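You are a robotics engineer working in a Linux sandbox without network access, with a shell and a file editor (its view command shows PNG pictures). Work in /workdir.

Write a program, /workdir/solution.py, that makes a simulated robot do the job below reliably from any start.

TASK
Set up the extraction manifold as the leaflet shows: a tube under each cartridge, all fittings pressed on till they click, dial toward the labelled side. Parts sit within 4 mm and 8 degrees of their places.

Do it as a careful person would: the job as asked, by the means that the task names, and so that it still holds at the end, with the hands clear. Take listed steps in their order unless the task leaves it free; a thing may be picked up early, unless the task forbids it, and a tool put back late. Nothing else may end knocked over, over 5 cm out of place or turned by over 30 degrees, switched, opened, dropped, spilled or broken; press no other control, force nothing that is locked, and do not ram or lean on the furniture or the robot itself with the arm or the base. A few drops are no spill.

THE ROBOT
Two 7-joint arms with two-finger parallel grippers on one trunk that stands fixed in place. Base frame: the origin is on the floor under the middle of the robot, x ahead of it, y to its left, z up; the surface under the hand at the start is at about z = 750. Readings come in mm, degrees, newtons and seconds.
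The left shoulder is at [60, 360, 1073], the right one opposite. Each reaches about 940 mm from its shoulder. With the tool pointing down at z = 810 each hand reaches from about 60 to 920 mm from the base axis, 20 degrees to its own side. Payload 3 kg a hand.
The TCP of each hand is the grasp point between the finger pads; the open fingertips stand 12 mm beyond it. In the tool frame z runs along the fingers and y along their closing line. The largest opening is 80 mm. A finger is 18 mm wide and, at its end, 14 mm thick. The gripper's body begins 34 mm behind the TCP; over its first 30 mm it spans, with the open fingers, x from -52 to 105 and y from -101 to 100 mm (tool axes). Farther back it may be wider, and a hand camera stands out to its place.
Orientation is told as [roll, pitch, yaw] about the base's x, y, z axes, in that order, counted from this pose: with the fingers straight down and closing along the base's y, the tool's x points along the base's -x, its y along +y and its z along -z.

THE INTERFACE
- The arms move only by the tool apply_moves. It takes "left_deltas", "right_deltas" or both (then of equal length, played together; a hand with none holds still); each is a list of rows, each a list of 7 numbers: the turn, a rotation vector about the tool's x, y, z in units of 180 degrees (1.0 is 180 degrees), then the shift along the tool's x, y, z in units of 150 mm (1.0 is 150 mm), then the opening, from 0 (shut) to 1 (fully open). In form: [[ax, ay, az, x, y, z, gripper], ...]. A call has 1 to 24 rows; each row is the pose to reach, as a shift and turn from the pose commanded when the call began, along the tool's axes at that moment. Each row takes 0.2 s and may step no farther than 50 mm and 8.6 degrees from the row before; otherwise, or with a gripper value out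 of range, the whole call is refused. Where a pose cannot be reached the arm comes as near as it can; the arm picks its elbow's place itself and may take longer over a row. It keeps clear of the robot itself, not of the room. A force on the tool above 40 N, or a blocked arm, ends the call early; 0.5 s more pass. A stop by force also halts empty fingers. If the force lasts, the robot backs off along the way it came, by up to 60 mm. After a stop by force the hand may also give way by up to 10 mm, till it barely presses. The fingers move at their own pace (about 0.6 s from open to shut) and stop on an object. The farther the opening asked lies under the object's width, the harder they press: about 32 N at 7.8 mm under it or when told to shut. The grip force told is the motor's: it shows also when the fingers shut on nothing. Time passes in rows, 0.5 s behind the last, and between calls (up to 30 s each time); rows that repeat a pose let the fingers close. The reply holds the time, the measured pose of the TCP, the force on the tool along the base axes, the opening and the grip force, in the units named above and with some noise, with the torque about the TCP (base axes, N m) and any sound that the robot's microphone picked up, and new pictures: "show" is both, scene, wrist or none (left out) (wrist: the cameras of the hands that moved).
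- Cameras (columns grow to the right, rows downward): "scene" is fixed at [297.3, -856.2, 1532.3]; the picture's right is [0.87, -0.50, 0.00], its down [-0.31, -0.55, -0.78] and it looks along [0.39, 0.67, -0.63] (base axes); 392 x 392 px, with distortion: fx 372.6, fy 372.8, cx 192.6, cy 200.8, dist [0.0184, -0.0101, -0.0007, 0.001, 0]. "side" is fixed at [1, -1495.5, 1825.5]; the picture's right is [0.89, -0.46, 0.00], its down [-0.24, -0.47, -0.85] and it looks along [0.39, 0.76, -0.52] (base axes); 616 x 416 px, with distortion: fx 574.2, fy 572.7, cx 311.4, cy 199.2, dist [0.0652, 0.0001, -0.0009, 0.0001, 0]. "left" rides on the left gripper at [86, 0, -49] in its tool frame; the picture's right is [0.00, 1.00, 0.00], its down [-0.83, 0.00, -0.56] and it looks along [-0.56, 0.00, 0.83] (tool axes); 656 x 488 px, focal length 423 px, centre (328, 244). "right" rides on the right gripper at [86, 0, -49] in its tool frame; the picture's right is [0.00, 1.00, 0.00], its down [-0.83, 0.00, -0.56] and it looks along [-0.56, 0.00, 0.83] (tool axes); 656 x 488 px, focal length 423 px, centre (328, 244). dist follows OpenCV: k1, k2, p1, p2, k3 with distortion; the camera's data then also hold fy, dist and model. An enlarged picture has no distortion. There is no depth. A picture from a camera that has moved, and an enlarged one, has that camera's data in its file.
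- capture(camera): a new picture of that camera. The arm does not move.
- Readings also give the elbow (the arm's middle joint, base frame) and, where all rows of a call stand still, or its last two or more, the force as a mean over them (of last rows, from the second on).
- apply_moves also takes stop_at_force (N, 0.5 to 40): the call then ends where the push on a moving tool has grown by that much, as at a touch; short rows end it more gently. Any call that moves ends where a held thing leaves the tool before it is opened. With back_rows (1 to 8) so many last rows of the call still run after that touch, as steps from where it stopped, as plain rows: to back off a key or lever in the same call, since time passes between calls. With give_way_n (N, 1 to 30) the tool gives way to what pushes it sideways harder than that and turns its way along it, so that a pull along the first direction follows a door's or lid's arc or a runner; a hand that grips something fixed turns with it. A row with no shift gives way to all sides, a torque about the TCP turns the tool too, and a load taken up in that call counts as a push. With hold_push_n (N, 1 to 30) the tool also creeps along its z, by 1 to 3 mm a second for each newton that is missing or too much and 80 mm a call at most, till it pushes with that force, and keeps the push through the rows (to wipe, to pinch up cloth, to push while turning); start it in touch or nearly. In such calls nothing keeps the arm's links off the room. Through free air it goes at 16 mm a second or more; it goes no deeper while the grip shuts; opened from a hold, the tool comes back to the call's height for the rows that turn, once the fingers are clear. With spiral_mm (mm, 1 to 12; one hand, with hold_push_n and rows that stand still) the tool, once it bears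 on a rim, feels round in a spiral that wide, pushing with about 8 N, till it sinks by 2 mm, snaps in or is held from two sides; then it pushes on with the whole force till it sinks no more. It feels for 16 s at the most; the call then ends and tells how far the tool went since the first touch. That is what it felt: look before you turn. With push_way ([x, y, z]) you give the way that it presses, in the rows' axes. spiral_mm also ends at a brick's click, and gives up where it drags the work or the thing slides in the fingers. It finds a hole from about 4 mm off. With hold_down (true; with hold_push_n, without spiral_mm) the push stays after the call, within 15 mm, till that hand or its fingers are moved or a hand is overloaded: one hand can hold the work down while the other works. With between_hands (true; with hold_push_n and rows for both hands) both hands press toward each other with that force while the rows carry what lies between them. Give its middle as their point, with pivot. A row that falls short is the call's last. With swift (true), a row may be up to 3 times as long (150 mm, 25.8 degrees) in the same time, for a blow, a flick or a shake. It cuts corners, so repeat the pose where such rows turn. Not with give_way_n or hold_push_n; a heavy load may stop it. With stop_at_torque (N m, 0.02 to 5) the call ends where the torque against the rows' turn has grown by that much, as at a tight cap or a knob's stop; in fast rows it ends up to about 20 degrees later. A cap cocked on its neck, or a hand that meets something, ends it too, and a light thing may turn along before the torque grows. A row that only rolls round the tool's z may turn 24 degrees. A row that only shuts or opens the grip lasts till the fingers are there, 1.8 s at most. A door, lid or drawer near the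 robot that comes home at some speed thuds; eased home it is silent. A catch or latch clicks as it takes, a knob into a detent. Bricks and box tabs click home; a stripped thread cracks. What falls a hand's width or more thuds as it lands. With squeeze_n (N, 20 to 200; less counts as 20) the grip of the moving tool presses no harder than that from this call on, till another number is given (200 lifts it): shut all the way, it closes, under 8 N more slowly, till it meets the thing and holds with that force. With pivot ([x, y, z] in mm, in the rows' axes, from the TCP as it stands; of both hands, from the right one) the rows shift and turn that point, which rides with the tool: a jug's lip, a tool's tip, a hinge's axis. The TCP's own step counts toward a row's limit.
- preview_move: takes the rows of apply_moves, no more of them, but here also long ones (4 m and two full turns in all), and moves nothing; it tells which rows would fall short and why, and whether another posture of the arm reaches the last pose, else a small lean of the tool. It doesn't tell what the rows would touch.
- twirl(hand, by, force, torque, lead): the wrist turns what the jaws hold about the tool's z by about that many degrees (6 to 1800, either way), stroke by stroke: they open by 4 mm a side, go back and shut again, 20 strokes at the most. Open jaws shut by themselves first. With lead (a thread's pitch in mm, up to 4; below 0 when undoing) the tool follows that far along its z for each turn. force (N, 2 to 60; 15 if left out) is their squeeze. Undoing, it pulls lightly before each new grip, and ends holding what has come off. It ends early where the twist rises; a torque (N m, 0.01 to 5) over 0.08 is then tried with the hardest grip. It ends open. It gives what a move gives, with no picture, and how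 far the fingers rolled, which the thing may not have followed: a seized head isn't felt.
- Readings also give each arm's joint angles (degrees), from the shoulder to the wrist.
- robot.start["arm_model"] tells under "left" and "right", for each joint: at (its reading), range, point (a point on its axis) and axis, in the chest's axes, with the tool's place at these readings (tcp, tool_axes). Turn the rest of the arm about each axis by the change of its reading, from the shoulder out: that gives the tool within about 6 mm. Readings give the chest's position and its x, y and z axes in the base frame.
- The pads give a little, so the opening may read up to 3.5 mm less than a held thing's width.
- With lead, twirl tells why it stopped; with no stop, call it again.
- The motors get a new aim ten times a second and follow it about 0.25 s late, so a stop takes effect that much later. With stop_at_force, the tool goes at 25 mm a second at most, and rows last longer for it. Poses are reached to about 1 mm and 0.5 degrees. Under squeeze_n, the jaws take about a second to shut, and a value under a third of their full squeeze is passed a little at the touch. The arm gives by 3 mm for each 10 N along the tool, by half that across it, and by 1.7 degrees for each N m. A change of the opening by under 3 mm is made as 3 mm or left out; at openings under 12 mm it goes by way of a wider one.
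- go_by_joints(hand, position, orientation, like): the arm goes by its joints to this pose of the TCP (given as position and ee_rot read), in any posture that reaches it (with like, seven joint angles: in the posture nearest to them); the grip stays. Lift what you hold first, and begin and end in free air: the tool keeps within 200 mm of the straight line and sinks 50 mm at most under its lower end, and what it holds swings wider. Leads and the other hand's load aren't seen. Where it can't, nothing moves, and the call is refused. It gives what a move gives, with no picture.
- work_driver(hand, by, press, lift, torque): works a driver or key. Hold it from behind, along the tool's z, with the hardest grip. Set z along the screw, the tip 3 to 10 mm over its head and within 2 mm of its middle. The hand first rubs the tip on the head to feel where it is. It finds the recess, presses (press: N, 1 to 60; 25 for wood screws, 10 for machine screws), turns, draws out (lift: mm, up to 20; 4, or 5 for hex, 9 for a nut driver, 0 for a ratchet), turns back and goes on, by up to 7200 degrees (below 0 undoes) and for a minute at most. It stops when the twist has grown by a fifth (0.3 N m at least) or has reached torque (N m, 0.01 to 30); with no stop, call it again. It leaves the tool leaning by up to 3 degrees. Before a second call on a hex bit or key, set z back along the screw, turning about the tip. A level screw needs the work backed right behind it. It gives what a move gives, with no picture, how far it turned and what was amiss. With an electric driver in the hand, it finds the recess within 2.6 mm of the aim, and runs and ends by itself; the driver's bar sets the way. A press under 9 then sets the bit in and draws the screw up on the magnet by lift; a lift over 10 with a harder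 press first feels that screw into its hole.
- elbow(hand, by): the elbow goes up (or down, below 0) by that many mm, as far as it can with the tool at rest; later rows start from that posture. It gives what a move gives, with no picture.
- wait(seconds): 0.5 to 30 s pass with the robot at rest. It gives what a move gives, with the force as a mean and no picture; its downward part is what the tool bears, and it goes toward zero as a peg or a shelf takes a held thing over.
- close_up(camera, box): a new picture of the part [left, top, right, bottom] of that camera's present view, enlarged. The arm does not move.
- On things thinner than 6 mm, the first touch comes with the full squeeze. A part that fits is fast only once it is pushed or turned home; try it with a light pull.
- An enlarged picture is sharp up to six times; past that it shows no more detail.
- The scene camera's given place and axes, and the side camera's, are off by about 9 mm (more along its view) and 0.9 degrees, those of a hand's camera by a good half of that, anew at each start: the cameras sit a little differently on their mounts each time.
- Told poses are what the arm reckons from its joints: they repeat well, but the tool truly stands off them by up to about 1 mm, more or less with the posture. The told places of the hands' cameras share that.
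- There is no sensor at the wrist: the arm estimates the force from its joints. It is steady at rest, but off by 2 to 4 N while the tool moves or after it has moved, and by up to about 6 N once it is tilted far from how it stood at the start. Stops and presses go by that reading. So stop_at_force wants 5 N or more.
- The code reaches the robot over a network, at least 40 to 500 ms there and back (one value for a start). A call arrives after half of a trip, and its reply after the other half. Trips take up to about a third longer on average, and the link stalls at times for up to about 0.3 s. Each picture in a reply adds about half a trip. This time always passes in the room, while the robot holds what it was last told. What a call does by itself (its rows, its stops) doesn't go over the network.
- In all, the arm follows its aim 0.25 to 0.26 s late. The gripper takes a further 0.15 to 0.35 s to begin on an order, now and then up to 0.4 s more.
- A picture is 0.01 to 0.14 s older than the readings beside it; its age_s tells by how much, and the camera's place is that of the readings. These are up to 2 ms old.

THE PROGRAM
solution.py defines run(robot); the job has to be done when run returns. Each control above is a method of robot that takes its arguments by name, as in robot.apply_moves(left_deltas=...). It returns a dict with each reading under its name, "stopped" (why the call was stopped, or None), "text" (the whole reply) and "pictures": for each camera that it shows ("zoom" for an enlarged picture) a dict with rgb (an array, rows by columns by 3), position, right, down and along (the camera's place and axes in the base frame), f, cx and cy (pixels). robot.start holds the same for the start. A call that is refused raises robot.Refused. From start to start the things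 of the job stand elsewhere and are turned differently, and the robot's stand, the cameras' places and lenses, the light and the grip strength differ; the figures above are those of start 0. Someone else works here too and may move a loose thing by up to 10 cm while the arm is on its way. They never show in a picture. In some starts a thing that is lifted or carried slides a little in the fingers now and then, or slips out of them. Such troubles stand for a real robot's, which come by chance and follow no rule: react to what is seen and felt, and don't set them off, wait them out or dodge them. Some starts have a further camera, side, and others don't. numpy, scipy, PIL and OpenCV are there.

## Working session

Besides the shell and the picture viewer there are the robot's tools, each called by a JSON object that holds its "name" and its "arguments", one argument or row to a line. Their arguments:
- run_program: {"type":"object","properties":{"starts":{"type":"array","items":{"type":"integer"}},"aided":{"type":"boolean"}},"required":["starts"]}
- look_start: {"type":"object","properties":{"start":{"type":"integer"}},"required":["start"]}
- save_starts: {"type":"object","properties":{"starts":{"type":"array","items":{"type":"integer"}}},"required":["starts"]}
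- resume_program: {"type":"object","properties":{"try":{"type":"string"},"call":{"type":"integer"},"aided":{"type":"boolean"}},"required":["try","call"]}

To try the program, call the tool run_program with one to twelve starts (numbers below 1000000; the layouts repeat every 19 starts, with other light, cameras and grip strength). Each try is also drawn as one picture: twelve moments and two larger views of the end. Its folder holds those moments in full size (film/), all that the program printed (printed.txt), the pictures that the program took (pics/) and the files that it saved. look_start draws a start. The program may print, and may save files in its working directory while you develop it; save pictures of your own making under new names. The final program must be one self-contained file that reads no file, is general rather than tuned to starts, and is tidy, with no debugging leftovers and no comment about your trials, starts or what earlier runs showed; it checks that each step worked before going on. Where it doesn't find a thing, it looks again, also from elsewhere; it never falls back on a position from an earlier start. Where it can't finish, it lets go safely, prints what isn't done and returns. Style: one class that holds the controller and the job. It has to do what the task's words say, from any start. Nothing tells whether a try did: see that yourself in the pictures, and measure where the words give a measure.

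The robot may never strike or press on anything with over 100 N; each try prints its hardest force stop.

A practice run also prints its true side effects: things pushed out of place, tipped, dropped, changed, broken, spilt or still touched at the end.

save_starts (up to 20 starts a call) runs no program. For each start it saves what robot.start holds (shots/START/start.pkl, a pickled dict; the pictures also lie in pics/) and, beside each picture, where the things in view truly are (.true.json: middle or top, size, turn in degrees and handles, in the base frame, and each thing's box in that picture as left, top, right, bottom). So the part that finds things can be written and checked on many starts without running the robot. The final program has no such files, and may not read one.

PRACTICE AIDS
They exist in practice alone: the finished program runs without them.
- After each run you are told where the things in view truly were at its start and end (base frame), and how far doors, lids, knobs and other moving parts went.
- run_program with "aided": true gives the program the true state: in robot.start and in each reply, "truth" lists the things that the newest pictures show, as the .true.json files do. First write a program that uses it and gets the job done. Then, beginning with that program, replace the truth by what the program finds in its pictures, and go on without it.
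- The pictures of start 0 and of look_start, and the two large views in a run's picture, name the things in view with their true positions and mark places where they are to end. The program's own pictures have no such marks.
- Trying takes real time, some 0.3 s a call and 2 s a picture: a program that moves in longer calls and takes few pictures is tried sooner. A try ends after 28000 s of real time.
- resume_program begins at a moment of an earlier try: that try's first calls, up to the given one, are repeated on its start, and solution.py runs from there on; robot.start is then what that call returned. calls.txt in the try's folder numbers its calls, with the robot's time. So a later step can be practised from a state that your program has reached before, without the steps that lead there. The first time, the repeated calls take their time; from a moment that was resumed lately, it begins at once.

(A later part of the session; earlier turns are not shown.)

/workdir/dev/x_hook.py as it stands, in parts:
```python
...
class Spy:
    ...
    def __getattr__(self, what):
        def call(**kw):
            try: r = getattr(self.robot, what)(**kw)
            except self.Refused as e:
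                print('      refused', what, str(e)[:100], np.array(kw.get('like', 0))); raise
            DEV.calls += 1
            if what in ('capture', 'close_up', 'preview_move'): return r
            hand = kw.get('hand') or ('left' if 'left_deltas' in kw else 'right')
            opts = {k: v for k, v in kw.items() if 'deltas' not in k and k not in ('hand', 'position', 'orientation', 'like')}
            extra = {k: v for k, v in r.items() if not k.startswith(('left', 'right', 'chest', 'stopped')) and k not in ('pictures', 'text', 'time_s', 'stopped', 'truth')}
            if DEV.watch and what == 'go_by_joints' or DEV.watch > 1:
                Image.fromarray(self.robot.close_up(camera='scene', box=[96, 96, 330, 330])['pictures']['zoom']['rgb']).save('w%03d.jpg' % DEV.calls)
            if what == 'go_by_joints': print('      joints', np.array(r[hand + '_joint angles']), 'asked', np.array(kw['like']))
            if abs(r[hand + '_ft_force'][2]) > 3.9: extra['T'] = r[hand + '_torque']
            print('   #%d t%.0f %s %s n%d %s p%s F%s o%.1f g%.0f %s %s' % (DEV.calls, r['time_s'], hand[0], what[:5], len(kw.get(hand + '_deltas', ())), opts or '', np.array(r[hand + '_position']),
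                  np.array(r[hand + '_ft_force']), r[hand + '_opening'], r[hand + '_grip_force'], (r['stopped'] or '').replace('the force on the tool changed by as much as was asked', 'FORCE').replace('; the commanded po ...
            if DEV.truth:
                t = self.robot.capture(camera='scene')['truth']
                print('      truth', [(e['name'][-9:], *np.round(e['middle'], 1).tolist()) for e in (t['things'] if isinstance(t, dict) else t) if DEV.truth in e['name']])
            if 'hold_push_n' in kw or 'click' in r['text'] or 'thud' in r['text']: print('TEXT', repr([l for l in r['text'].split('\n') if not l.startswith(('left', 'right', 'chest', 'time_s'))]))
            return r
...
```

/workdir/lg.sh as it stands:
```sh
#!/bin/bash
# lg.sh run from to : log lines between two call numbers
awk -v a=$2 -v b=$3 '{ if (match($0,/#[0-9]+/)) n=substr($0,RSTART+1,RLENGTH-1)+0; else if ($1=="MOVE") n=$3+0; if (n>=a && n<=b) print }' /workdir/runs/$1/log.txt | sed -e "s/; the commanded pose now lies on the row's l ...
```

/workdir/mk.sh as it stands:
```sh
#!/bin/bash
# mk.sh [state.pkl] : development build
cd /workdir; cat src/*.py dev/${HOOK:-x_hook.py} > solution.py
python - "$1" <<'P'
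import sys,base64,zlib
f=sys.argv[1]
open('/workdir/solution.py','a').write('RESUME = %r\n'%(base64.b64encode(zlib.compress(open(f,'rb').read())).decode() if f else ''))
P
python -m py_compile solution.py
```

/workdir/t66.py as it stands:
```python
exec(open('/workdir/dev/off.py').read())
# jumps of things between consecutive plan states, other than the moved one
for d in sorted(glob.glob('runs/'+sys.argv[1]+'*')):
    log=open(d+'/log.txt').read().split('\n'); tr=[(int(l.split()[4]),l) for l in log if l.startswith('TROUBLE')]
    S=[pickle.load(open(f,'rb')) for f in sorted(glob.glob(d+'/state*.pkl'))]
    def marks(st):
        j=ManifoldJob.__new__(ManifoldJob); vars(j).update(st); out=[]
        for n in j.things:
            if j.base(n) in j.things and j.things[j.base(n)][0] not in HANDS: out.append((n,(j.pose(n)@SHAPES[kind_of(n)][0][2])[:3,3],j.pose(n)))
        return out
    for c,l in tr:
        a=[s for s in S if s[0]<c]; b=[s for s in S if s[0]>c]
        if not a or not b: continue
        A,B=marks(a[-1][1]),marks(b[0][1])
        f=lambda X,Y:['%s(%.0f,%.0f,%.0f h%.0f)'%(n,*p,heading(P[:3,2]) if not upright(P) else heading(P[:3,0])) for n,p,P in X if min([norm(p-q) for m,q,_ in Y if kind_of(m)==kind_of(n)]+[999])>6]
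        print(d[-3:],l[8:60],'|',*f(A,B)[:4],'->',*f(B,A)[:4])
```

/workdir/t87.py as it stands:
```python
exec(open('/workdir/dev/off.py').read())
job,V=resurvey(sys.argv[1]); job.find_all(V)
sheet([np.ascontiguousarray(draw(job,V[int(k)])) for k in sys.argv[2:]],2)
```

```bash
cd /workdir; sed -i "s/most=5/most=10/; s/e\['middle'\]/e['centre']/" dev/x_hook.py; ./mk.sh; rm -rf src_024; cp -r src src_024
```

```text
(no output)
```

{"name": "run_program", "arguments": {
  "starts": [124,125,126,127,128,129,130,131,132,133,134,135]
}}

```text
start 124: the program ran to its end; ended at 1061 s after 592 calls; force stops 0; side effects: none; picture: runs/024_start124/film.png
truly, at the start (base frame, mm): glass manifold tank middle [667.0, -257.0, 811.0], turned -81.0 degrees; white tube carrier middle [586.0, -567.0, 805.0], turned -85.0 degrees; white manifold lid middle [700.0, -558.0, 775.0], turned -85.0 degrees; amber test tube middle [696.0, 144.0, 804.0], turned -90.0 degrees; amber test tube middle [696.0, 102.0, 804.0], turned -90.0 degrees; amber test tube middle [696.0, 60.0, 804.0], turned -90.0 degrees; amber test tube middle [696.0, 18.0, 804.0], turned -90.0 degrees; amber test tube middle [696.0, -24.0, 804.0], turned -90.0 degrees; blue stopcock middle [474.0, 43.0, 755.0], turned -148.0 degrees; green sorbent cartridge middle [479.0, -154.0, 759.0], turned 1.0 degrees; blue stopcock middle [498.0, -239.0, 755.0], turned 18.0 degrees; green sorbent cartridge middle [647.0, -102.0, 759.0], turned -2.0 degrees; blue stopcock middle [563.0, -234.0, 755.0], turned 54.0 degrees; green sorbent cartridge middle [630.0, 60.0, 792.0], turned -90.0 degrees; blue stopcock middle [541.0, -120.0, 755.0], turned 160.0 degrees; green sorbent cartridge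 middle [630.0, 18.0, 792.0], turned -90.0 degrees
truly, at the end (base frame, mm): glass manifold tank middle [668.0, -257.0, 811.0], turned -81.0 degrees; white tube carrier middle [670.0, -268.0, 809.0], turned -81.0 degrees; white manifold lid middle [670.0, -266.0, 885.0], turned -81.0 degrees; amber test tube middle [678.0, -320.0, 812.0], turned -66.0 degrees; amber test tube middle [673.0, -293.0, 812.0], turned -66.0 degrees; amber test tube middle [666.0, -244.0, 812.0], turned -96.0 degrees; amber test tube middle [662.0, -216.0, 812.0], turned -66.0 degrees; amber test tube middle [657.0, -188.0, 812.0], turned -66.0 degrees; blue stopcock middle [659.0, -214.0, 902.0], turned -83.0 degrees; green sorbent cartridge middle [674.0, -291.0, 950.0], turned 171.0 degrees; blue stopcock middle [671.0, -292.0, 903.0], turned -81.0 degrees; green sorbent cartridge middle [678.0, -319.0, 950.0], turned 28.0 degrees; blue stopcock middle [655.0, -187.0, 902.0], turned -81.0 degrees; green sorbent cartridge middle [667.0, -241.0, 950.0], turned -54.0 degrees; blue stopcock middle [663.0, -242.0, 903.0], turned -82.0 degrees; green sorbent cartridge middle [662.0, -214.0, 950.0], turned -100.0 degrees
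TROUBLE step 10 call 343 the stopcock is not where it should be
DONE t1061

start 125: the program ran to its end; ended at 1117 s after 594 calls; force stops 0; side effects: none; picture: runs/024_start125/film.png
truly, at the start (base frame, mm): glass manifold tank middle [618.0, -150.0, 811.0], turned -91.0 degrees; white tube carrier middle [531.0, -450.0, 805.0], turned -90.0 degrees; white manifold lid middle [645.0, -451.0, 775.0], turned -90.0 degrees; amber test tube middle [646.0, 244.0, 804.0], turned -90.0 degrees; amber test tube middle [646.0, 202.0, 804.0], turned -90.0 degrees; amber test tube middle [646.0, 160.0, 804.0], turned -90.0 degrees; amber test tube middle [646.0, 118.0, 804.0], turned -90.0 degrees; amber test tube middle [646.0, 76.0, 804.0], turned -90.0 degrees; blue stopcock middle [445.0, 190.0, 755.0], turned -44.0 degrees; green sorbent cartridge middle [617.0, 324.0, 759.0], turned -25.0 degrees; blue stopcock middle [434.0, 8.0, 755.0], turned 113.0 degrees; green sorbent cartridge middle [556.0, 297.0, 759.0], turned 135.0 degrees; blue stopcock middle [467.0, -155.0, 755.0], turned -173.0 degrees; green sorbent cartridge middle [580.0, 160.0, 792.0], turned -90.0 degrees; blue stopcock middle [529.0, -48.0, 755.0], turned 69.0 degrees; green sorbent cartridge middle [580.0, 118.0, 792.0], turned -90.0 degrees
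truly, at the end (base frame, mm): glass manifold tank middle [618.0, -149.0, 811.0], turned -91.0 degrees; white tube carrier middle [618.0, -158.0, 809.0], turned -91.0 degrees; white manifold lid middle [619.0, -160.0, 885.0], turned -91.0 degrees; amber test tube middle [616.0, -211.0, 812.0], turned -76.0 degrees; amber test tube middle [617.0, -183.0, 812.0], turned -91.0 degrees; amber test tube middle [619.0, -132.0, 812.0], turned -107.0 degrees; amber test tube middle [619.0, -105.0, 812.0], turned -92.0 degrees; amber test tube middle [620.0, -78.0, 812.0], turned -76.0 degrees; blue stopcock middle [615.0, -185.0, 902.0], turned -93.0 degrees; green sorbent cartridge middle [618.0, -186.0, 950.0], turned 67.0 degrees; blue stopcock middle [615.0, -213.0, 902.0], turned -93.0 degrees; green sorbent cartridge middle [620.0, -136.0, 950.0], turned 61.0 degrees; blue stopcock middle [618.0, -79.0, 902.0], turned -94.0 degrees; green sorbent cartridge middle [618.0, -214.0, 950.0], turned -143.0 degrees; blue stopcock middle [616.0, -135.0, 902.0], turned -91.0 degrees; green sorbent cartridge middle [620.0, -107.0, 950.0], turned -109.0 degrees
TROUBLE step 11 call 320 the stopcock does not go in
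TROUBLE step 11 call 356 the stopcock is not where it should be
DONE t1117

start 126: the program ran to its end; ended at 1023 s after 578 calls; force stops 0; side effects: none; picture: runs/024_start126/film.png
truly, at the start (base frame, mm): glass manifold tank middle [575.0, -106.0, 811.0], turned -93.0 degrees; white tube carrier middle [483.0, -391.0, 805.0], turned -90.0 degrees; white manifold lid middle [598.0, -392.0, 775.0], turned -90.0 degrees; amber test tube middle [596.0, 294.0, 804.0], turned -90.0 degrees; amber test tube middle [596.0, 252.0, 804.0], turned -90.0 degrees; amber test tube middle [596.0, 210.0, 804.0], turned -90.0 degrees; amber test tube middle [596.0, 168.0, 804.0], turned -90.0 degrees; amber test tube middle [596.0, 126.0, 804.0], turned -90.0 degrees; blue stopcock middle [382.0, 210.0, 755.0], turned 67.0 degrees; green sorbent cartridge middle [378.0, -31.0, 759.0], turned -72.0 degrees; blue stopcock middle [522.0, 32.0, 755.0], turned -91.0 degrees; green sorbent cartridge middle [385.0, 308.0, 759.0], turned 90.0 degrees; blue stopcock middle [418.0, 181.0, 757.0], turned -171.0 degrees; green sorbent cartridge middle [530.0, 210.0, 792.0], turned -90.0 degrees; blue stopcock middle [482.0, -100.0, 755.0], turned 103.0 degrees; green sorbent cartridge middle [530.0, 168.0, 792.0], turned -90.0 degrees
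truly, at the end (base frame, mm): glass manifold tank middle [575.0, -106.0, 811.0], turned -93.0 degrees; white tube carrier middle [574.0, -115.0, 809.0], turned -93.0 degrees; white manifold lid middle [576.0, -116.0, 885.0], turned -92.0 degrees; amber test tube middle [572.0, -167.0, 812.0], turned -108.0 degrees; amber test tube middle [573.0, -139.0, 812.0], turned -137.0 degrees; amber test tube middle [576.0, -89.0, 812.0], turned -108.0 degrees; amber test tube middle [577.0, -63.0, 812.0], turned -93.0 degrees; amber test tube middle [578.0, -35.0, 812.0], turned -93.0 degrees; blue stopcock middle [570.0, -169.0, 902.0], turned -93.0 degrees; green sorbent cartridge middle [577.0, -91.0, 950.0], turned 147.0 degrees; blue stopcock middle [576.0, -35.0, 902.0], turned -93.0 degrees; green sorbent cartridge middle [574.0, -141.0, 950.0], turned 59.0 degrees; blue stopcock middle [571.0, -141.0, 902.0], turned -93.0 degrees; green sorbent cartridge middle [573.0, -169.0, 950.0], turned -170.0 degrees; blue stopcock middle [574.0, -63.0, 902.0], turned -94.0 degrees; green sorbent cartridge middle [578.0, -63.0, 950.0], turned -95.0 degrees
DONE t1023

start 127: the program ran to its end; ended at 1100 s after 578 calls; force stops 0; side effects: none; picture: runs/024_start127/film.png
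truly, at the start (base frame, mm): glass manifold tank middle [674.0, -219.0, 811.0], turned -88.0 degrees; white tube carrier middle [588.0, -498.0, 805.0], turned -94.0 degrees; white manifold lid middle [703.0, -505.0, 775.0], turned -94.0 degrees; amber test tube middle [696.0, 194.0, 804.0], turned -90.0 degrees; amber test tube middle [696.0, 152.0, 804.0], turned -90.0 degrees; amber test tube middle [696.0, 110.0, 804.0], turned -90.0 degrees; amber test tube middle [696.0, 68.0, 804.0], turned -90.0 degrees; amber test tube middle [696.0, 26.0, 804.0], turned -90.0 degrees; blue stopcock middle [512.0, -98.0, 755.0], turned 178.0 degrees; green sorbent cartridge middle [508.0, -195.0, 759.0], turned -97.0 degrees; blue stopcock middle [498.0, -10.0, 755.0], turned 47.0 degrees; green sorbent cartridge middle [499.0, 83.0, 759.0], turned -106.0 degrees; blue stopcock middle [479.0, -63.0, 755.0], turned 24.0 degrees; green sorbent cartridge middle [630.0, 110.0, 792.0], turned -90.0 degrees; blue stopcock middle [485.0, 168.0, 755.0], turned 28.0 degrees; green sorbent cartridge middle [630.0, 68.0, 792.0], turned -90.0 degrees
truly, at the end (base frame, mm): glass manifold tank middle [675.0, -219.0, 811.0], turned -88.0 degrees; white tube carrier middle [677.0, -229.0, 809.0], turned -88.0 degrees; white manifold lid middle [676.0, -229.0, 885.0], turned -88.0 degrees; amber test tube middle [679.0, -282.0, 812.0], turned -43.0 degrees; amber test tube middle [678.0, -253.0, 812.0], turned -42.0 degrees; amber test tube middle [676.0, -204.0, 812.0], turned -134.0 degrees; amber test tube middle [676.0, -177.0, 812.0], turned -73.0 degrees; amber test tube middle [675.0, -149.0, 812.0], turned -74.0 degrees; blue stopcock middle [671.0, -176.0, 903.0],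 turned -87.0 degrees; green sorbent cartridge middle [676.0, -204.0, 950.0], turned -91.0 degrees; blue stopcock middle [674.0, -254.0, 902.0], turned -89.0 degrees; green sorbent cartridge middle [677.0, -253.0, 950.0], turned -119.0 degrees; blue stopcock middle [672.0, -204.0, 902.0], turned -88.0 degrees; green sorbent cartridge middle [678.0, -281.0, 950.0], turned -45.0 degrees; blue stopcock middle [675.0, -282.0, 902.0], turned -87.0 degrees; green sorbent cartridge middle [675.0, -175.0, 950.0], turned -104.0 degrees
TROUBLE step 7 call 157 the stopcock was missed
DONE t1100

start 128: the program ran to its end; ended at 1301 s after 746 calls; force stops 0; side effects: none; picture: runs/024_start128/film.png
truly, at the start (base frame, mm): glass manifold tank middle [772.0, -152.0, 811.0], turned -92.0 degrees; white tube carrier middle [687.0, -478.0, 805.0], turned -68.0 degrees; white manifold lid middle [794.0, -435.0, 775.0], turned -68.0 degrees; amber test tube middle [796.0, 244.0, 804.0], turned -90.0 degrees; amber test tube middle [796.0, 202.0, 804.0], turned -90.0 degrees; amber test tube middle [796.0, 160.0, 804.0], turned -90.0 degrees; amber test tube middle [796.0, 118.0, 804.0], turned -90.0 degrees; amber test tube middle [796.0, 76.0, 804.0], turned -90.0 degrees; blue stopcock middle [709.0, 312.0, 755.0], turned -177.0 degrees; green sorbent cartridge middle [616.0, 250.0, 759.0], turned -106.0 degrees; blue stopcock middle [641.0, 344.0, 755.0], turned 148.0 degrees; green sorbent cartridge middle [747.0, -1.0, 759.0], turned -114.0 degrees; blue stopcock middle [655.0, -28.0, 755.0], turned -1.0 degrees; green sorbent cartridge middle [730.0, 160.0, 792.0], turned -90.0 degrees; blue stopcock middle [626.0, -172.0, 755.0],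 turned 46.0 degrees; green sorbent cartridge middle [730.0, 118.0, 792.0], turned -90.0 degrees
truly, at the end (base frame, mm): glass manifold tank middle [737.0, -161.0, 811.0], turned -91.0 degrees; white tube carrier middle [737.0, -173.0, 809.0], turned -92.0 degrees; white manifold lid middle [738.0, -172.0, 885.0], turned -91.0 degrees; amber test tube middle [736.0, -227.0, 812.0], turned -77.0 degrees; amber test tube middle [736.0, -199.0, 812.0], turned -77.0 degrees; amber test tube middle [738.0, -147.0, 812.0], turned -78.0 degrees; amber test tube middle [739.0, -120.0, 812.0], turned -108.0 degrees; amber test tube middle [740.0, -93.0, 812.0], turned -60.0 degrees; blue stopcock middle [734.0, -197.0, 902.0], turned -91.0 degrees; green sorbent cartridge middle [736.0, -225.0, 950.0], turned 158.0 degrees; blue stopcock middle [733.0, -225.0, 902.0], turned -93.0 degrees; green sorbent cartridge middle [737.0, -197.0, 950.0], turned -167.0 degrees; blue stopcock middle [736.0, -119.0, 902.0], turned -94.0 degrees; green sorbent cartridge middle [738.0, -147.0, 950.0], turned -62.0 degrees; blue stopcock middle [736.0, -91.0, 902.0], turned -89.0 degrees; green sorbent cartridge middle [739.0, -119.0, 950.0], turned -97.0 degrees
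TROUBLE step 1 call 150 the left arm was stopped on its way: stopped in row 4 (left hand): the held thing left the tool; the commanded
DONE t1301

start 129: the program ran to its end; ended at 1034 s after 567 calls; force stops 0; side effects: none; picture: runs/024_start129/film.png
truly, at the start (base frame, mm): glass manifold tank middle [624.0, -101.0, 811.0], turned -96.0 degrees; white tube carrier middle [533.0, -401.0, 805.0], turned -81.0 degrees; white manifold lid middle [646.0, -382.0, 775.0], turned -81.0 degrees; amber test tube middle [646.0, 294.0, 804.0], turned -90.0 degrees; amber test tube middle [646.0, 252.0, 804.0], turned -90.0 degrees; amber test tube middle [646.0, 210.0, 804.0], turned -90.0 degrees; amber test tube middle [646.0, 168.0, 804.0], turned -90.0 degrees; amber test tube middle [646.0, 126.0, 804.0], turned -90.0 degrees; blue stopcock middle [505.0, -28.0, 755.0], turned -38.0 degrees; green sorbent cartridge middle [400.0, 271.0, 757.0], turned 103.0 degrees; blue stopcock middle [412.0, 93.0, 755.0], turned -15.0 degrees; green sorbent cartridge middle [582.0, 360.0, 759.0], turned -21.0 degrees; blue stopcock middle [443.0, -82.0, 755.0], turned 155.0 degrees; green sorbent cartridge middle [580.0, 210.0, 792.0], turned -90.0 degrees; blue stopcock middle [510.0, -200.0, 755.0], turned 63.0 degrees; green sorbent cartridge middle [580.0, 168.0, 792.0], turned -90.0 degrees
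truly, at the end (base frame, mm): glass manifold tank middle [624.0, -101.0, 811.0], turned -96.0 degrees; white tube carrier middle [623.0, -111.0, 809.0], turned -96.0 degrees; white manifold lid middle [624.0, -113.0, 885.0], turned -96.0 degrees; amber test tube middle [617.0, -163.0, 812.0], turned -112.0 degrees; amber test tube middle [620.0, -135.0, 812.0], turned -141.0 degrees; amber test tube middle [625.0, -85.0, 812.0], turned -111.0 degrees; amber test tube middle [629.0, -58.0, 812.0], turned -96.0 degrees; amber test tube middle [632.0, -30.0, 812.0], turned -96.0 degrees; blue stopcock middle [623.0, -88.0, 902.0], turned -95.0 degrees; green sorbent cartridge middle [621.0, -139.0, 950.0], turned -180.0 degrees; blue stopcock middle [618.0, -138.0, 903.0], turned -95.0 degrees; green sorbent cartridge middle [626.0, -88.0, 950.0], turned 74.0 degrees; blue stopcock middle [615.0, -166.0, 902.0], turned -96.0 degrees; green sorbent cartridge middle [617.0, -167.0, 950.0], turned -126.0 degrees; blue stopcock middle [629.0, -32.0, 902.0], turned -97.0 degrees; green sorbent cartridge middle [629.0, -61.0, 950.0], turned -158.0 degrees
TROUBLE step 15 call 411 the right arm does not get there
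TROUBLE step 15 call 430 the right arm does not get there
DONE t1034

start 130: the program ran to its end; ended at 754 s after 435 calls; force stops 0; side effects: none; picture: runs/024_start130/film.png
truly, at the start (base frame, mm): glass manifold tank middle [620.0, -250.0, 811.0], turned -90.0 degrees; white tube carrier middle [525.0, -578.0, 805.0], turned -70.0 degrees; white manifold lid middle [634.0, -539.0, 775.0], turned -70.0 degrees; amber test tube middle [646.0, 144.0, 804.0], turned -90.0 degrees; amber test tube middle [646.0, 102.0, 804.0], turned -90.0 degrees; amber test tube middle [646.0, 60.0, 804.0], turned -90.0 degrees; amber test tube middle [646.0, 18.0, 804.0], turned -90.0 degrees; amber test tube middle [646.0, -24.0, 804.0], turned -90.0 degrees; blue stopcock middle [504.0, -122.0, 755.0], turned -171.0 degrees; green sorbent cartridge middle [466.0, -177.0, 759.0], turned 13.0 degrees; blue stopcock middle [504.0, 213.0, 755.0], turned -5.0 degrees; green sorbent cartridge middle [437.0, -89.0, 759.0], turned -114.0 degrees; blue stopcock middle [603.0, -111.0, 755.0], turned -81.0 degrees; green sorbent cartridge middle [580.0, 60.0, 792.0], turned -90.0 degrees; blue stopcock middle [451.0, -296.0, 755.0], turned 11.0 degrees; green sorbent cartridge middle [580.0, 18.0, 792.0], turned -90.0 degrees
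truly, at the end (base frame, mm): glass manifold tank middle [620.0, -250.0, 811.0], turned -90.0 degrees; white tube carrier middle [621.0, -262.0, 809.0], turned -91.0 degrees; white manifold lid middle [621.0, -260.0, 885.0], turned -90.0 degrees; amber test tube middle [620.0, -315.0, 812.0], turned -90.0 degrees; amber test tube middle [621.0, -287.0, 812.0], turned -91.0 degrees; amber test tube middle [622.0, -237.0, 812.0], turned -90.0 degrees; amber test tube middle [622.0, -209.0, 812.0], turned -76.0 degrees; amber test tube middle [622.0, -181.0, 812.0], turned -76.0 degrees; blue stopcock middle [617.0, -235.0, 902.0], turned -90.0 degrees; green sorbent cartridge middle [466.0, -177.0, 759.0], turned 13.0 degrees; blue stopcock middle [617.0, -285.0, 903.0], turned -88.0 degrees; green sorbent cartridge middle [437.0, -89.0, 759.0], turned -114.0 degrees; blue stopcock middle [617.0, -179.0, 902.0], turned -88.0 degrees; green sorbent cartridge middle [580.0, 60.0, 792.0], turned -90.0 degrees; blue stopcock middle [617.0, -207.0, 902.0], turned -90.0 degrees; green sorbent cartridge middle [580.0, 18.0, 792.0], turned -90.0 degrees
TROUBLE step 0 call 28 the left arm was stopped on its way: stopped (left hand): the held thing left the tool; the commanded pose is 
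TROUBLE step 11 call 359 no stopcock can be reached
TROUBLE step 11 call 377 no stopcock can be reached
TROUBLE step 11 call 395 no stopcock can be reached
TROUBLE step 11 call 413 no stopcock can be reached
TROUBLE step 11 call 431 no stopcock can be reached
FAILED gave up step 11 t754

start 131: the program ran to its end; ended at 1290 s after 686 calls; force stops 0; side effects: none; picture: runs/024_start131/film.png
truly, at the start (base frame, mm): glass manifold tank middle [718.0, -231.0, 811.0], turned -92.0 degrees; white tube carrier middle [620.0, -553.0, 805.0], turned -89.0 degrees; white manifold lid middle [735.0, -551.0, 775.0], turned -89.0 degrees; amber test tube middle [746.0, 144.0, 804.0], turned -90.0 degrees; amber test tube middle [746.0, 102.0, 804.0], turned -90.0 degrees; amber test tube middle [746.0, 60.0, 804.0], turned -90.0 degrees; amber test tube middle [746.0, 18.0, 804.0], turned -90.0 degrees; amber test tube middle [746.0, -24.0, 804.0], turned -90.0 degrees; blue stopcock middle [694.0, 226.0, 755.0], turned 2.0 degrees; green sorbent cartridge middle [535.0, 138.0, 759.0], turned -80.0 degrees; blue stopcock middle [532.0, -78.0, 755.0], turned 128.0 degrees; green sorbent cartridge middle [592.0, -213.0, 759.0], turned 24.0 degrees; blue stopcock middle [590.0, 199.0, 755.0], turned 89.0 degrees; green sorbent cartridge middle [680.0, 60.0, 792.0], turned -90.0 degrees; blue stopcock middle [528.0, 56.0, 755.0], turned -56.0 degrees; green sorbent cartridge middle [680.0, 18.0, 792.0], turned -90.0 degrees
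truly, at the end (base frame, mm): glass manifold tank middle [724.0, -216.0, 811.0], turned -90.0 degrees; white tube carrier middle [726.0, -229.0, 809.0], turned -90.0 degrees; white manifold lid middle [725.0, -226.0, 885.0], turned -90.0 degrees; amber test tube middle [726.0, -282.0, 812.0], turned -61.0 degrees; amber test tube middle [726.0, -254.0, 812.0], turned -60.0 degrees; amber test tube middle [726.0, -204.0, 812.0], turned 135.0 degrees; amber test tube middle [727.0, -177.0, 812.0], turned -75.0 degrees; amber test tube middle [727.0, -149.0, 812.0], turned -75.0 degrees; blue stopcock middle [721.0, -279.0, 902.0], turned -91.0 degrees; green sorbent cartridge middle [725.0, -251.0, 950.0], turned 61.0 degrees; blue stopcock middle [722.0, -201.0, 902.0], turned -87.0 degrees; green sorbent cartridge middle [725.0, -279.0, 950.0], turned 180.0 degrees; blue stopcock middle [721.0, -251.0, 902.0], turned -91.0 degrees; green sorbent cartridge middle [725.0, -201.0, 950.0], turned -58.0 degrees; blue stopcock middle [722.0, -145.0, 902.0], turned -90.0 degrees; green sorbent cartridge middle [725.0, -173.0, 950.0], turned -105.0 degrees
TROUBLE step 0 call 68 the carrier does not go in
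TROUBLE step 0 call 120 the carrier does not go in
TROUBLE step 0 call 172 the carrier does not go in
DONE t1290

start 132: the program ran to its end; ended at 1169 s after 621 calls; force stops 0; side effects: none; picture: runs/024_start132/film.png
truly, at the start (base frame, mm): glass manifold tank middle [773.0, -207.0, 811.0], turned -89.0 degrees; white tube carrier middle [687.0, -484.0, 805.0], turned -89.0 degrees; white manifold lid middle [802.0, -482.0, 775.0], turned -89.0 degrees; amber test tube middle [796.0, 194.0, 804.0], turned -90.0 degrees; amber test tube middle [796.0, 152.0, 804.0], turned -90.0 degrees; amber test tube middle [796.0, 110.0, 804.0], turned -90.0 degrees; amber test tube middle [796.0, 68.0, 804.0], turned -90.0 degrees; amber test tube middle [796.0, 26.0, 804.0], turned -90.0 degrees; blue stopcock middle [592.0, 147.0, 755.0], turned -9.0 degrees; green sorbent cartridge middle [737.0, 288.0, 759.0], turned -162.0 degrees; blue stopcock middle [567.0, 257.0, 755.0], turned -176.0 degrees; green sorbent cartridge middle [672.0, -82.0, 759.0], turned -165.0 degrees; blue stopcock middle [579.0, -42.0, 755.0], turned 52.0 degrees; green sorbent cartridge middle [730.0, 110.0, 792.0], turned -90.0 degrees; blue stopcock middle [670.0, -153.0, 755.0], turned -46.0 degrees; green sorbent cartridge middle [730.0, 68.0, 792.0], turned -90.0 degrees
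truly, at the end (base frame, mm): glass manifold tank middle [747.0, -213.0, 811.0], turned -89.0 degrees; white tube carrier middle [747.0, -225.0, 809.0], turned -88.0 degrees; white manifold lid middle [749.0, -224.0, 885.0], turned -89.0 degrees; amber test tube middle [748.0, -279.0, 812.0], turned -75.0 degrees; amber test tube middle [747.0, -251.0, 812.0], turned -75.0 degrees; amber test tube middle [746.0, -200.0, 812.0], turned 165.0 degrees; amber test tube middle [745.0, -173.0, 812.0], turned -43.0 degrees; amber test tube middle [744.0, -145.0, 812.0], turned -57.0 degrees; blue stopcock middle [744.0, -171.0, 902.0], turned -87.0 degrees; green sorbent cartridge middle [749.0, -249.0, 950.0], turned 138.0 degrees; blue stopcock middle [745.0, -199.0, 902.0], turned -87.0 degrees; green sorbent cartridge middle [748.0, -199.0, 950.0], turned 105.0 degrees; blue stopcock middle [747.0, -277.0, 902.0], turned -89.0 degrees; green sorbent cartridge middle [750.0, -277.0, 950.0], turned -60.0 degrees; blue stopcock middle [743.0, -143.0, 902.0], turned -89.0 degrees; green sorbent cartridge middle [748.0, -170.0, 950.0], turned -89.0 degrees
TROUBLE step 0 call 46 the cartridge is not where it should be
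TROUBLE step 9 call 309 the left arm was stopped on its way: stopped in row 5 (left hand): the held thing left the tool; the commanded
DONE t1169

start 133: the program ran to its end; ended at 1123 s after 634 calls; force stops 0; side effects: none; picture: runs/024_start133/film.png
truly, at the start (base frame, mm): glass manifold tank middle [772.0, -186.0, 811.0], turned -94.0 degrees; white tube carrier middle [681.0, -486.0, 805.0], turned -93.0 degrees; white manifold lid middle [796.0, -493.0, 775.0], turned -93.0 degrees; amber test tube middle [796.0, 194.0, 804.0], turned -90.0 degrees; amber test tube middle [796.0, 152.0, 804.0], turned -90.0 degrees; amber test tube middle [796.0, 110.0, 804.0], turned -90.0 degrees; amber test tube middle [796.0, 68.0, 804.0], turned -90.0 degrees; amber test tube middle [796.0, 26.0, 804.0], turned -90.0 degrees; blue stopcock middle [662.0, 274.0, 755.0], turned 30.0 degrees; green sorbent cartridge middle [587.0, -226.0, 759.0], turned -54.0 degrees; blue stopcock middle [595.0, 26.0, 755.0], turned -19.0 degrees; green sorbent cartridge middle [587.0, 83.0, 759.0], turned -179.0 degrees; blue stopcock middle [622.0, 159.0, 755.0], turned 12.0 degrees; green sorbent cartridge middle [730.0, 110.0, 792.0], turned -90.0 degrees; blue stopcock middle [637.0, -124.0, 755.0], turned 107.0 degrees; green sorbent cartridge middle [730.0, 68.0, 792.0], turned -90.0 degrees
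truly, at the end (base frame, mm): glass manifold tank middle [747.0, -192.0, 811.0], turned -94.0 degrees; white tube carrier middle [746.0, -204.0, 809.0], turned -94.0 degrees; white manifold lid middle [747.0, -202.0, 885.0], turned -94.0 degrees; amber test tube middle [742.0, -257.0, 812.0], turned -83.0 degrees; amber test tube middle [744.0, -229.0, 812.0], turned -80.0 degrees; amber test tube middle [747.0, -178.0, 812.0], turned 160.0 degrees; amber test tube middle [749.0, -152.0, 812.0], turned -50.0 degrees; amber test tube middle [752.0, -124.0, 812.0], turned -63.0 degrees; blue stopcock middle [740.0, -254.0, 903.0], turned -94.0 degrees; green sorbent cartridge middle [749.0, -177.0, 950.0], turned 122.0 degrees; blue stopcock middle [747.0, -149.0, 902.0], turned -93.0 degrees; green sorbent cartridge middle [746.0, -226.0, 950.0], turned 128.0 degrees; blue stopcock middle [742.0, -226.0, 902.0], turned -94.0 degrees; green sorbent cartridge middle [744.0, -254.0, 950.0], turned -64.0 degrees; blue stopcock middle [749.0, -121.0, 902.0], turned -92.0 degrees; green sorbent cartridge middle [751.0, -149.0, 950.0], turned -95.0 degrees
DONE t1123

start 134: the program ran to its end; ended at 1120 s after 595 calls; force stops 0; side effects: none; picture: runs/024_start134/film.png
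truly, at the start (base frame, mm): glass manifold tank middle [770.0, -300.0, 811.0], turned -90.0 degrees; white tube carrier middle [680.0, -619.0, 805.0], turned -84.0 degrees; white manifold lid middle [794.0, -607.0, 775.0], turned -84.0 degrees; amber test tube middle [796.0, 94.0, 804.0], turned -90.0 degrees; amber test tube middle [796.0, 52.0, 804.0], turned -90.0 degrees; amber test tube middle [796.0, 10.0, 804.0], turned -90.0 degrees; amber test tube middle [796.0, -32.0, 804.0], turned -90.0 degrees; amber test tube middle [796.0, -74.0, 804.0], turned -90.0 degrees; blue stopcock middle [776.0, -164.0, 755.0], turned -29.0 degrees; green sorbent cartridge middle [589.0, 161.0, 759.0], turned -40.0 degrees; blue stopcock middle [600.0, 80.0, 755.0], turned 15.0 degrees; green sorbent cartridge middle [587.0, -7.0, 759.0], turned -35.0 degrees; blue stopcock middle [667.0, -304.0, 755.0], turned 167.0 degrees; green sorbent cartridge middle [730.0, 10.0, 792.0], turned -90.0 degrees; blue stopcock middle [686.0, 143.0, 755.0], turned -101.0 degrees; green sorbent cartridge middle [730.0, -32.0, 792.0], turned -90.0 degrees
truly, at the end (base frame, mm): glass manifold tank middle [760.0, -301.0, 811.0], turned -90.0 degrees; white tube carrier middle [760.0, -313.0, 809.0], turned -89.0 degrees; white manifold lid middle [761.0, -313.0, 885.0], turned -90.0 degrees; amber test tube middle [760.0, -367.0, 812.0], turned -30.0 degrees; amber test tube middle [760.0, -339.0, 812.0], turned -58.0 degrees; amber test tube middle [760.0, -288.0, 812.0], turned 151.0 degrees; amber test tube middle [760.0, -261.0, 812.0], turned -45.0 degrees; amber test tube middle [759.0, -232.0, 812.0], turned -74.0 degrees; blue stopcock middle [757.0, -232.0, 903.0],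 turned -91.0 degrees; green sorbent cartridge middle [762.0, -338.0, 950.0], turned -135.0 degrees; green sorbent cartridge middle [761.0, -288.0, 950.0], turned -107.0 degrees; blue stopcock middle [757.0, -260.0, 902.0], turned -89.0 degrees; green sorbent cartridge middle [761.0, -366.0, 950.0], turned -60.0 degrees; green sorbent cartridge middle [761.0, -260.0, 950.0], turned -105.0 degrees; blue stopcock middle [757.0, -288.0, 903.0], turned -91.0 degrees; green sorbent cartridge middle [761.0, -232.0, 950.0], turned -167.0 degrees
TROUBLE step 11 call 382 the stopcock is not where it should be
DONE t1120

start 135: the program ran to its end; ended at 847 s after 522 calls; force stops 0; side effects: none; picture: runs/024_start135/film.png
truly, at the start (base frame, mm): glass manifold tank middle [671.0, -225.0, 811.0], turned -91.0 degrees; white tube carrier middle [563.0, -502.0, 805.0], turned -88.0 degrees; white manifold lid middle [678.0, -498.0, 775.0], turned -88.0 degrees; amber test tube middle [696.0, 194.0, 804.0], turned -90.0 degrees; amber test tube middle [696.0, 152.0, 804.0], turned -90.0 degrees; amber test tube middle [696.0, 110.0, 804.0], turned -90.0 degrees; amber test tube middle [696.0, 68.0, 804.0], turned -90.0 degrees; amber test tube middle [696.0, 26.0, 804.0], turned -90.0 degrees; blue stopcock middle [669.0, 250.0, 755.0], turned 59.0 degrees; green sorbent cartridge middle [481.0, -72.0, 759.0], turned 6.0 degrees; blue stopcock middle [494.0, 2.0, 755.0], turned -118.0 degrees; green sorbent cartridge middle [480.0, -118.0, 759.0], turned 173.0 degrees; blue stopcock middle [521.0, -301.0, 755.0], turned -108.0 degrees; green sorbent cartridge middle [630.0, 110.0, 792.0], turned -90.0 degrees; blue stopcock middle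 [459.0, 131.0, 755.0], turned -175.0 degrees; green sorbent cartridge middle [630.0, 68.0, 792.0], turned -90.0 degrees
truly, at the end (base frame, mm): glass manifold tank middle [672.0, -225.0, 811.0], turned -91.0 degrees; white tube carrier middle [672.0, -237.0, 809.0], turned -92.0 degrees; white manifold lid middle [673.0, -235.0, 885.0], turned -91.0 degrees; amber test tube middle [670.0, -290.0, 812.0], turned -47.0 degrees; amber test tube middle [672.0, -262.0, 812.0], turned -47.0 degrees; amber test tube middle [673.0, -211.0, 812.0], turned -136.0 degrees; amber test tube middle [674.0, -184.0, 812.0], turned -76.0 degrees; amber test tube middle [675.0, -156.0, 812.0], turned -76.0 degrees; blue stopcock middle [668.0, -288.0, 903.0], turned -89.0 degrees; green sorbent cartridge middle [673.0, -210.0, 950.0], turned 119.0 degrees; blue stopcock middle [671.0, -182.0, 902.0], turned -88.0 degrees; green sorbent cartridge middle [672.0, -260.0, 950.0], turned -133.0 degrees; blue stopcock middle [671.0, -154.0, 903.0], turned -90.0 degrees; green sorbent cartridge middle [672.0, -287.0, 950.0], turned -46.0 degrees; blue stopcock middle [669.0, -260.0, 902.0], turned -88.0 degrees; green sorbent cartridge middle [674.0, -182.0, 950.0], turned -105.0 degrees
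DONE t847
```

```bash
cd /workdir; export OMP_NUM_THREADS=1; python t66.py 024_ | cut -c1-260; W=160 ./lg.sh 024_start130 14 29; ls runs/024_start130/survey*; python t87.py runs/024_start130/survey0376.pkl 0 1 3 5
```

```text
124 step 10 call 343 the stopcock is not where it should | stopcock 5(496,-244,756 h-72) -> stopcock 5(471,-19,756 h-102)
125 step 11 call 320 the stopcock does not go in | -> stopcock 1(486,-63,756 h7)
125 step 11 call 356 the stopcock is not where it should | stopcock 1(486,-63,756 h7) -> stopcock 1(442,33,756 h97)
127 step 7 call 157 the stopcock was missed | stopcock 5(476,255,756 h46) -> stopcock 5(525,288,756 h47)
128 step 1 call 150 the left arm was stopped on its way: | ->
129 step 15 call 411 the right arm does not get there | ->
129 step 15 call 430 the right arm does not get there | ->
130 step 0 call 28 the left arm was stopped on its way:  | stopcock 2(503,-269,756 h-45) -> stopcock 2(530,113,770 h-68)
130 step 11 call 359 no stopcock can be reached | plug 1(419,1,756 h118) -> plug 1(514,-67,772 h-15)
130 step 11 call 377 no stopcock can be reached | ->
130 step 11 call 395 no stopcock can be reached | ->
130 step 11 call 413 no stopcock can be reached | ->
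131 step 0 call 68 the carrier does not go in | tank(671,-240,771 h-1) -> tank(663,-233,771 h-2) carrier(604,-551,837 h2)
131 step 0 call 120 the carrier does not go in | tank(663,-232,771 h-1) -> tank(669,-228,771 h-2) carrier(614,-550,837 h2)
131 step 0 call 172 the carrier does not go in | tank(670,-228,771 h-2) -> tank(676,-227,771 h-0) carrier(619,-551,837 h2)
132 step 0 call 46 the cartridge is not where it should  | cartridge 4(689,-78,759 h14) -> cartridge 4(595,-93,760 h25)
132 step 9 call 309 the left arm was stopped on its way: | stopcock 5(571,261,756 h94) -> stopcock 5(663,-16,778 h-169)
134 step 11 call 382 the stopcock is not where it should | stopcock 2(582,-115,756 h-131) -> stopcock 2(575,-209,756 h-149)
 #16 t27 l n18 sw p[ 250. 658.9 1103.5] F[ 1.3 -1.2 -0.3] o80.1 g0 
 found {'tube': 5, 'cartridge': 5, 'stopcock': 5, 'plug': 1, 'gauge': 1, 'rack': 1, 'tank': 1, 'lid': 1, 'carrier': 1}
MOVE call 16 t27 step 0: stopcock 2 left -25/-20>-135/-20 to rack [-64.2 150.8 6. ] cost 3.8 
 #17 t30 r n2 sw p[ 476. -280.2 1025.3] F[ 1.3 0.5 -0.9] o80.1 g0 
 joints [-54.3 -32.9 -4.5 146.1 -2.5 66.6 -57.2] asked [-54.8 -32.7 -4. 146. -2.3 66.7 -57.2]
 #18 t32 r go_by n0 p[ 250. -680. 1100.] F[ 2. 0. -1.1] o80.1 g0 
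 #19 t33 r n1 sw p[ 250.1 -680. 1100.2] F[ 1.4 0.1 -1.3] o80.1 g0 
 #20 t34 l n1 sw p[ 250.2 658.6 1103.9] F[ 0.3 -0.2 -0.2] o29.1 g0 
 joints [ 58.6 33.4 -1.7 83.2 -13. 47.2 39.6] asked [ 59.7 33.4 -3.2 83.3 -12. 46.9 39.2]
 #21 t38 l go_by n0 p[ 493.5 -272.6 1021.2] F[-0.1 -0.2 -0.8] o29.1 g0 
 #22 t39 l n5 sw p[ 496.3 -271.2 821. ] F[ 0.3 -1.3 0.2] o29.1 g0 
 fit v23 stopcock 0.82 d[0.7 0.1 0. ] r[ 2.7 -2.8 0.1]
 #24 t41 l n3 p[ 506.8 -276.9 789.4] F[-0.8 -1. -0.4] o29.1 g0 
 #25 t43 l n5 {F10} p[ 513.6 -280.5 764.9] F[ 0. -1.7 -0.1] o29.1 g0 
 #26 t45 l n1 p[ 513.7 -280.5 765.4] F[ 0. -1.7 0.7] o10.5 g34 
 #27 t47 l n8 sw p[ 514.2 -280. 1025. ] F[ 1.4 -0.7 -1. ] o10.2 g34 
 joints [ 35.3 8. 7.3 117.9 19.5 41.5 -57.7] asked [ 30.2 -7.7 3.6 134.5 22.6 59.1 -114. ]
 #28 t50 l go_by n0 p[ 499.5 -74.9 1038.1] F[0.1 0.8 0.2] o0.0 g27 stopped: the held thing left the tool {'heard': 'thud'}
TROUBLE step 0 call 28 the left arm was stopped on its way: stopped: the held thing left the tool; the commanded pose is 
 #29 t51 l n1 p[ 498.9 -76.1 1037. ] F[ 1.6 -1.1 -0.5] o0.0 g27 
runs/024_start130/survey0045.pkl
runs/024_start130/survey0374.pkl
runs/024_start130/survey0392.pkl
runs/024_start130/survey0410.pkl
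runs/024_start130/survey0428.pklTraceback (most recent call last):
  File "/workdir/t87.py", line 2, in <module>
    job,V=resurvey(sys.argv[1]); job.find_all(V)
          ~~~~~~~~^^^^^^^^^^^^^
  File "<string>", line 83, in resurvey
FileNotFoundError: [Errno 2] No such file or directory: 'runs/024_start130/survey0376.pkl'
```

View /workdir/v.png

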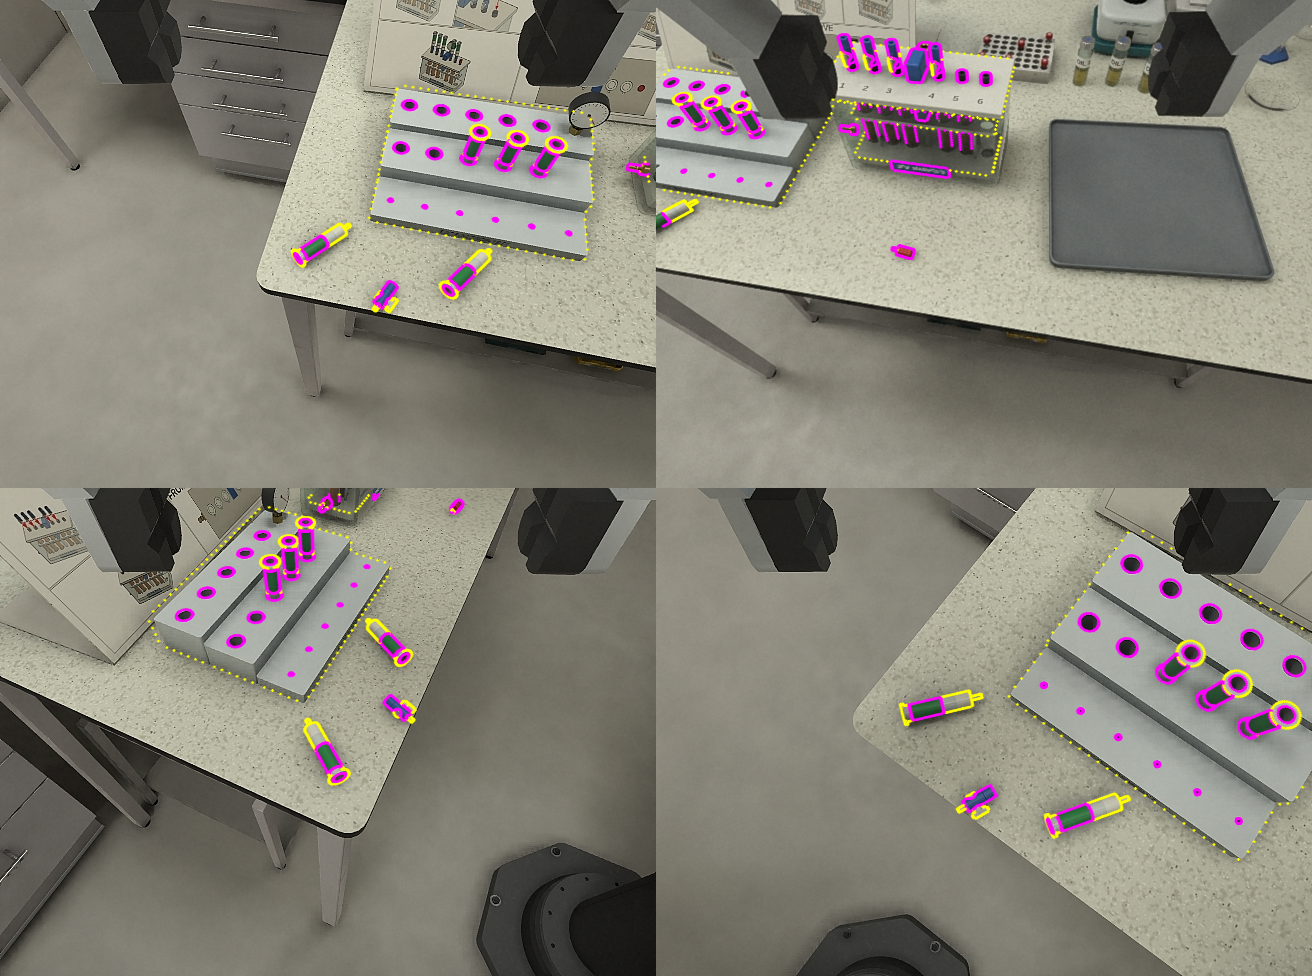

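```bash
cd /workdir; export OMP_NUM_THREADS=1; grep "^MOVE" runs/024_start130/log.txt | tail -8 | cut -c1-150; python t87.py runs/024_start130/survey0374.pkl 0 4
```

```text
MOVE call 254 t437 step 8: stopcock 3 right -1/-0>104/0 to lid [ 0. 53. 20.] cost 0.2 
MOVE call 269 t465 step 9: stopcock 5 right 129/51>-13/-39 to rack [0. 0. 5.] cost 1.4 
MOVE call 280 t486 step 9: stopcock 5 right -13/-39>113/-41r-3 to lid [ 0. 25. 20.] cost 1.2 
MOVE call 291 t508 step 10: stopcock 1 right 85/-0>85/-0 to rack [-78.1 202.3   6. ] cost 1.7 
MOVE call 303 t530 step 10: stopcock 1 left -95/51>-13/-39 to rack [0. 0. 5.] cost 1.3 
MOVE call 313 t556 step 10: stopcock 1 left -13/-39>-7/-40 to rack [0. 0. 5.] cost 0.8 
MOVE call 322 t567 step 10: stopcock 1 right -2/-0>119/0 to lid [  0. -25.  20.] cost 0.5 
MOVE call 340 t604 step 11: plug 1 right 118/51>-15/-39 to rack [0. 0. 5.] cost 1.7 
```

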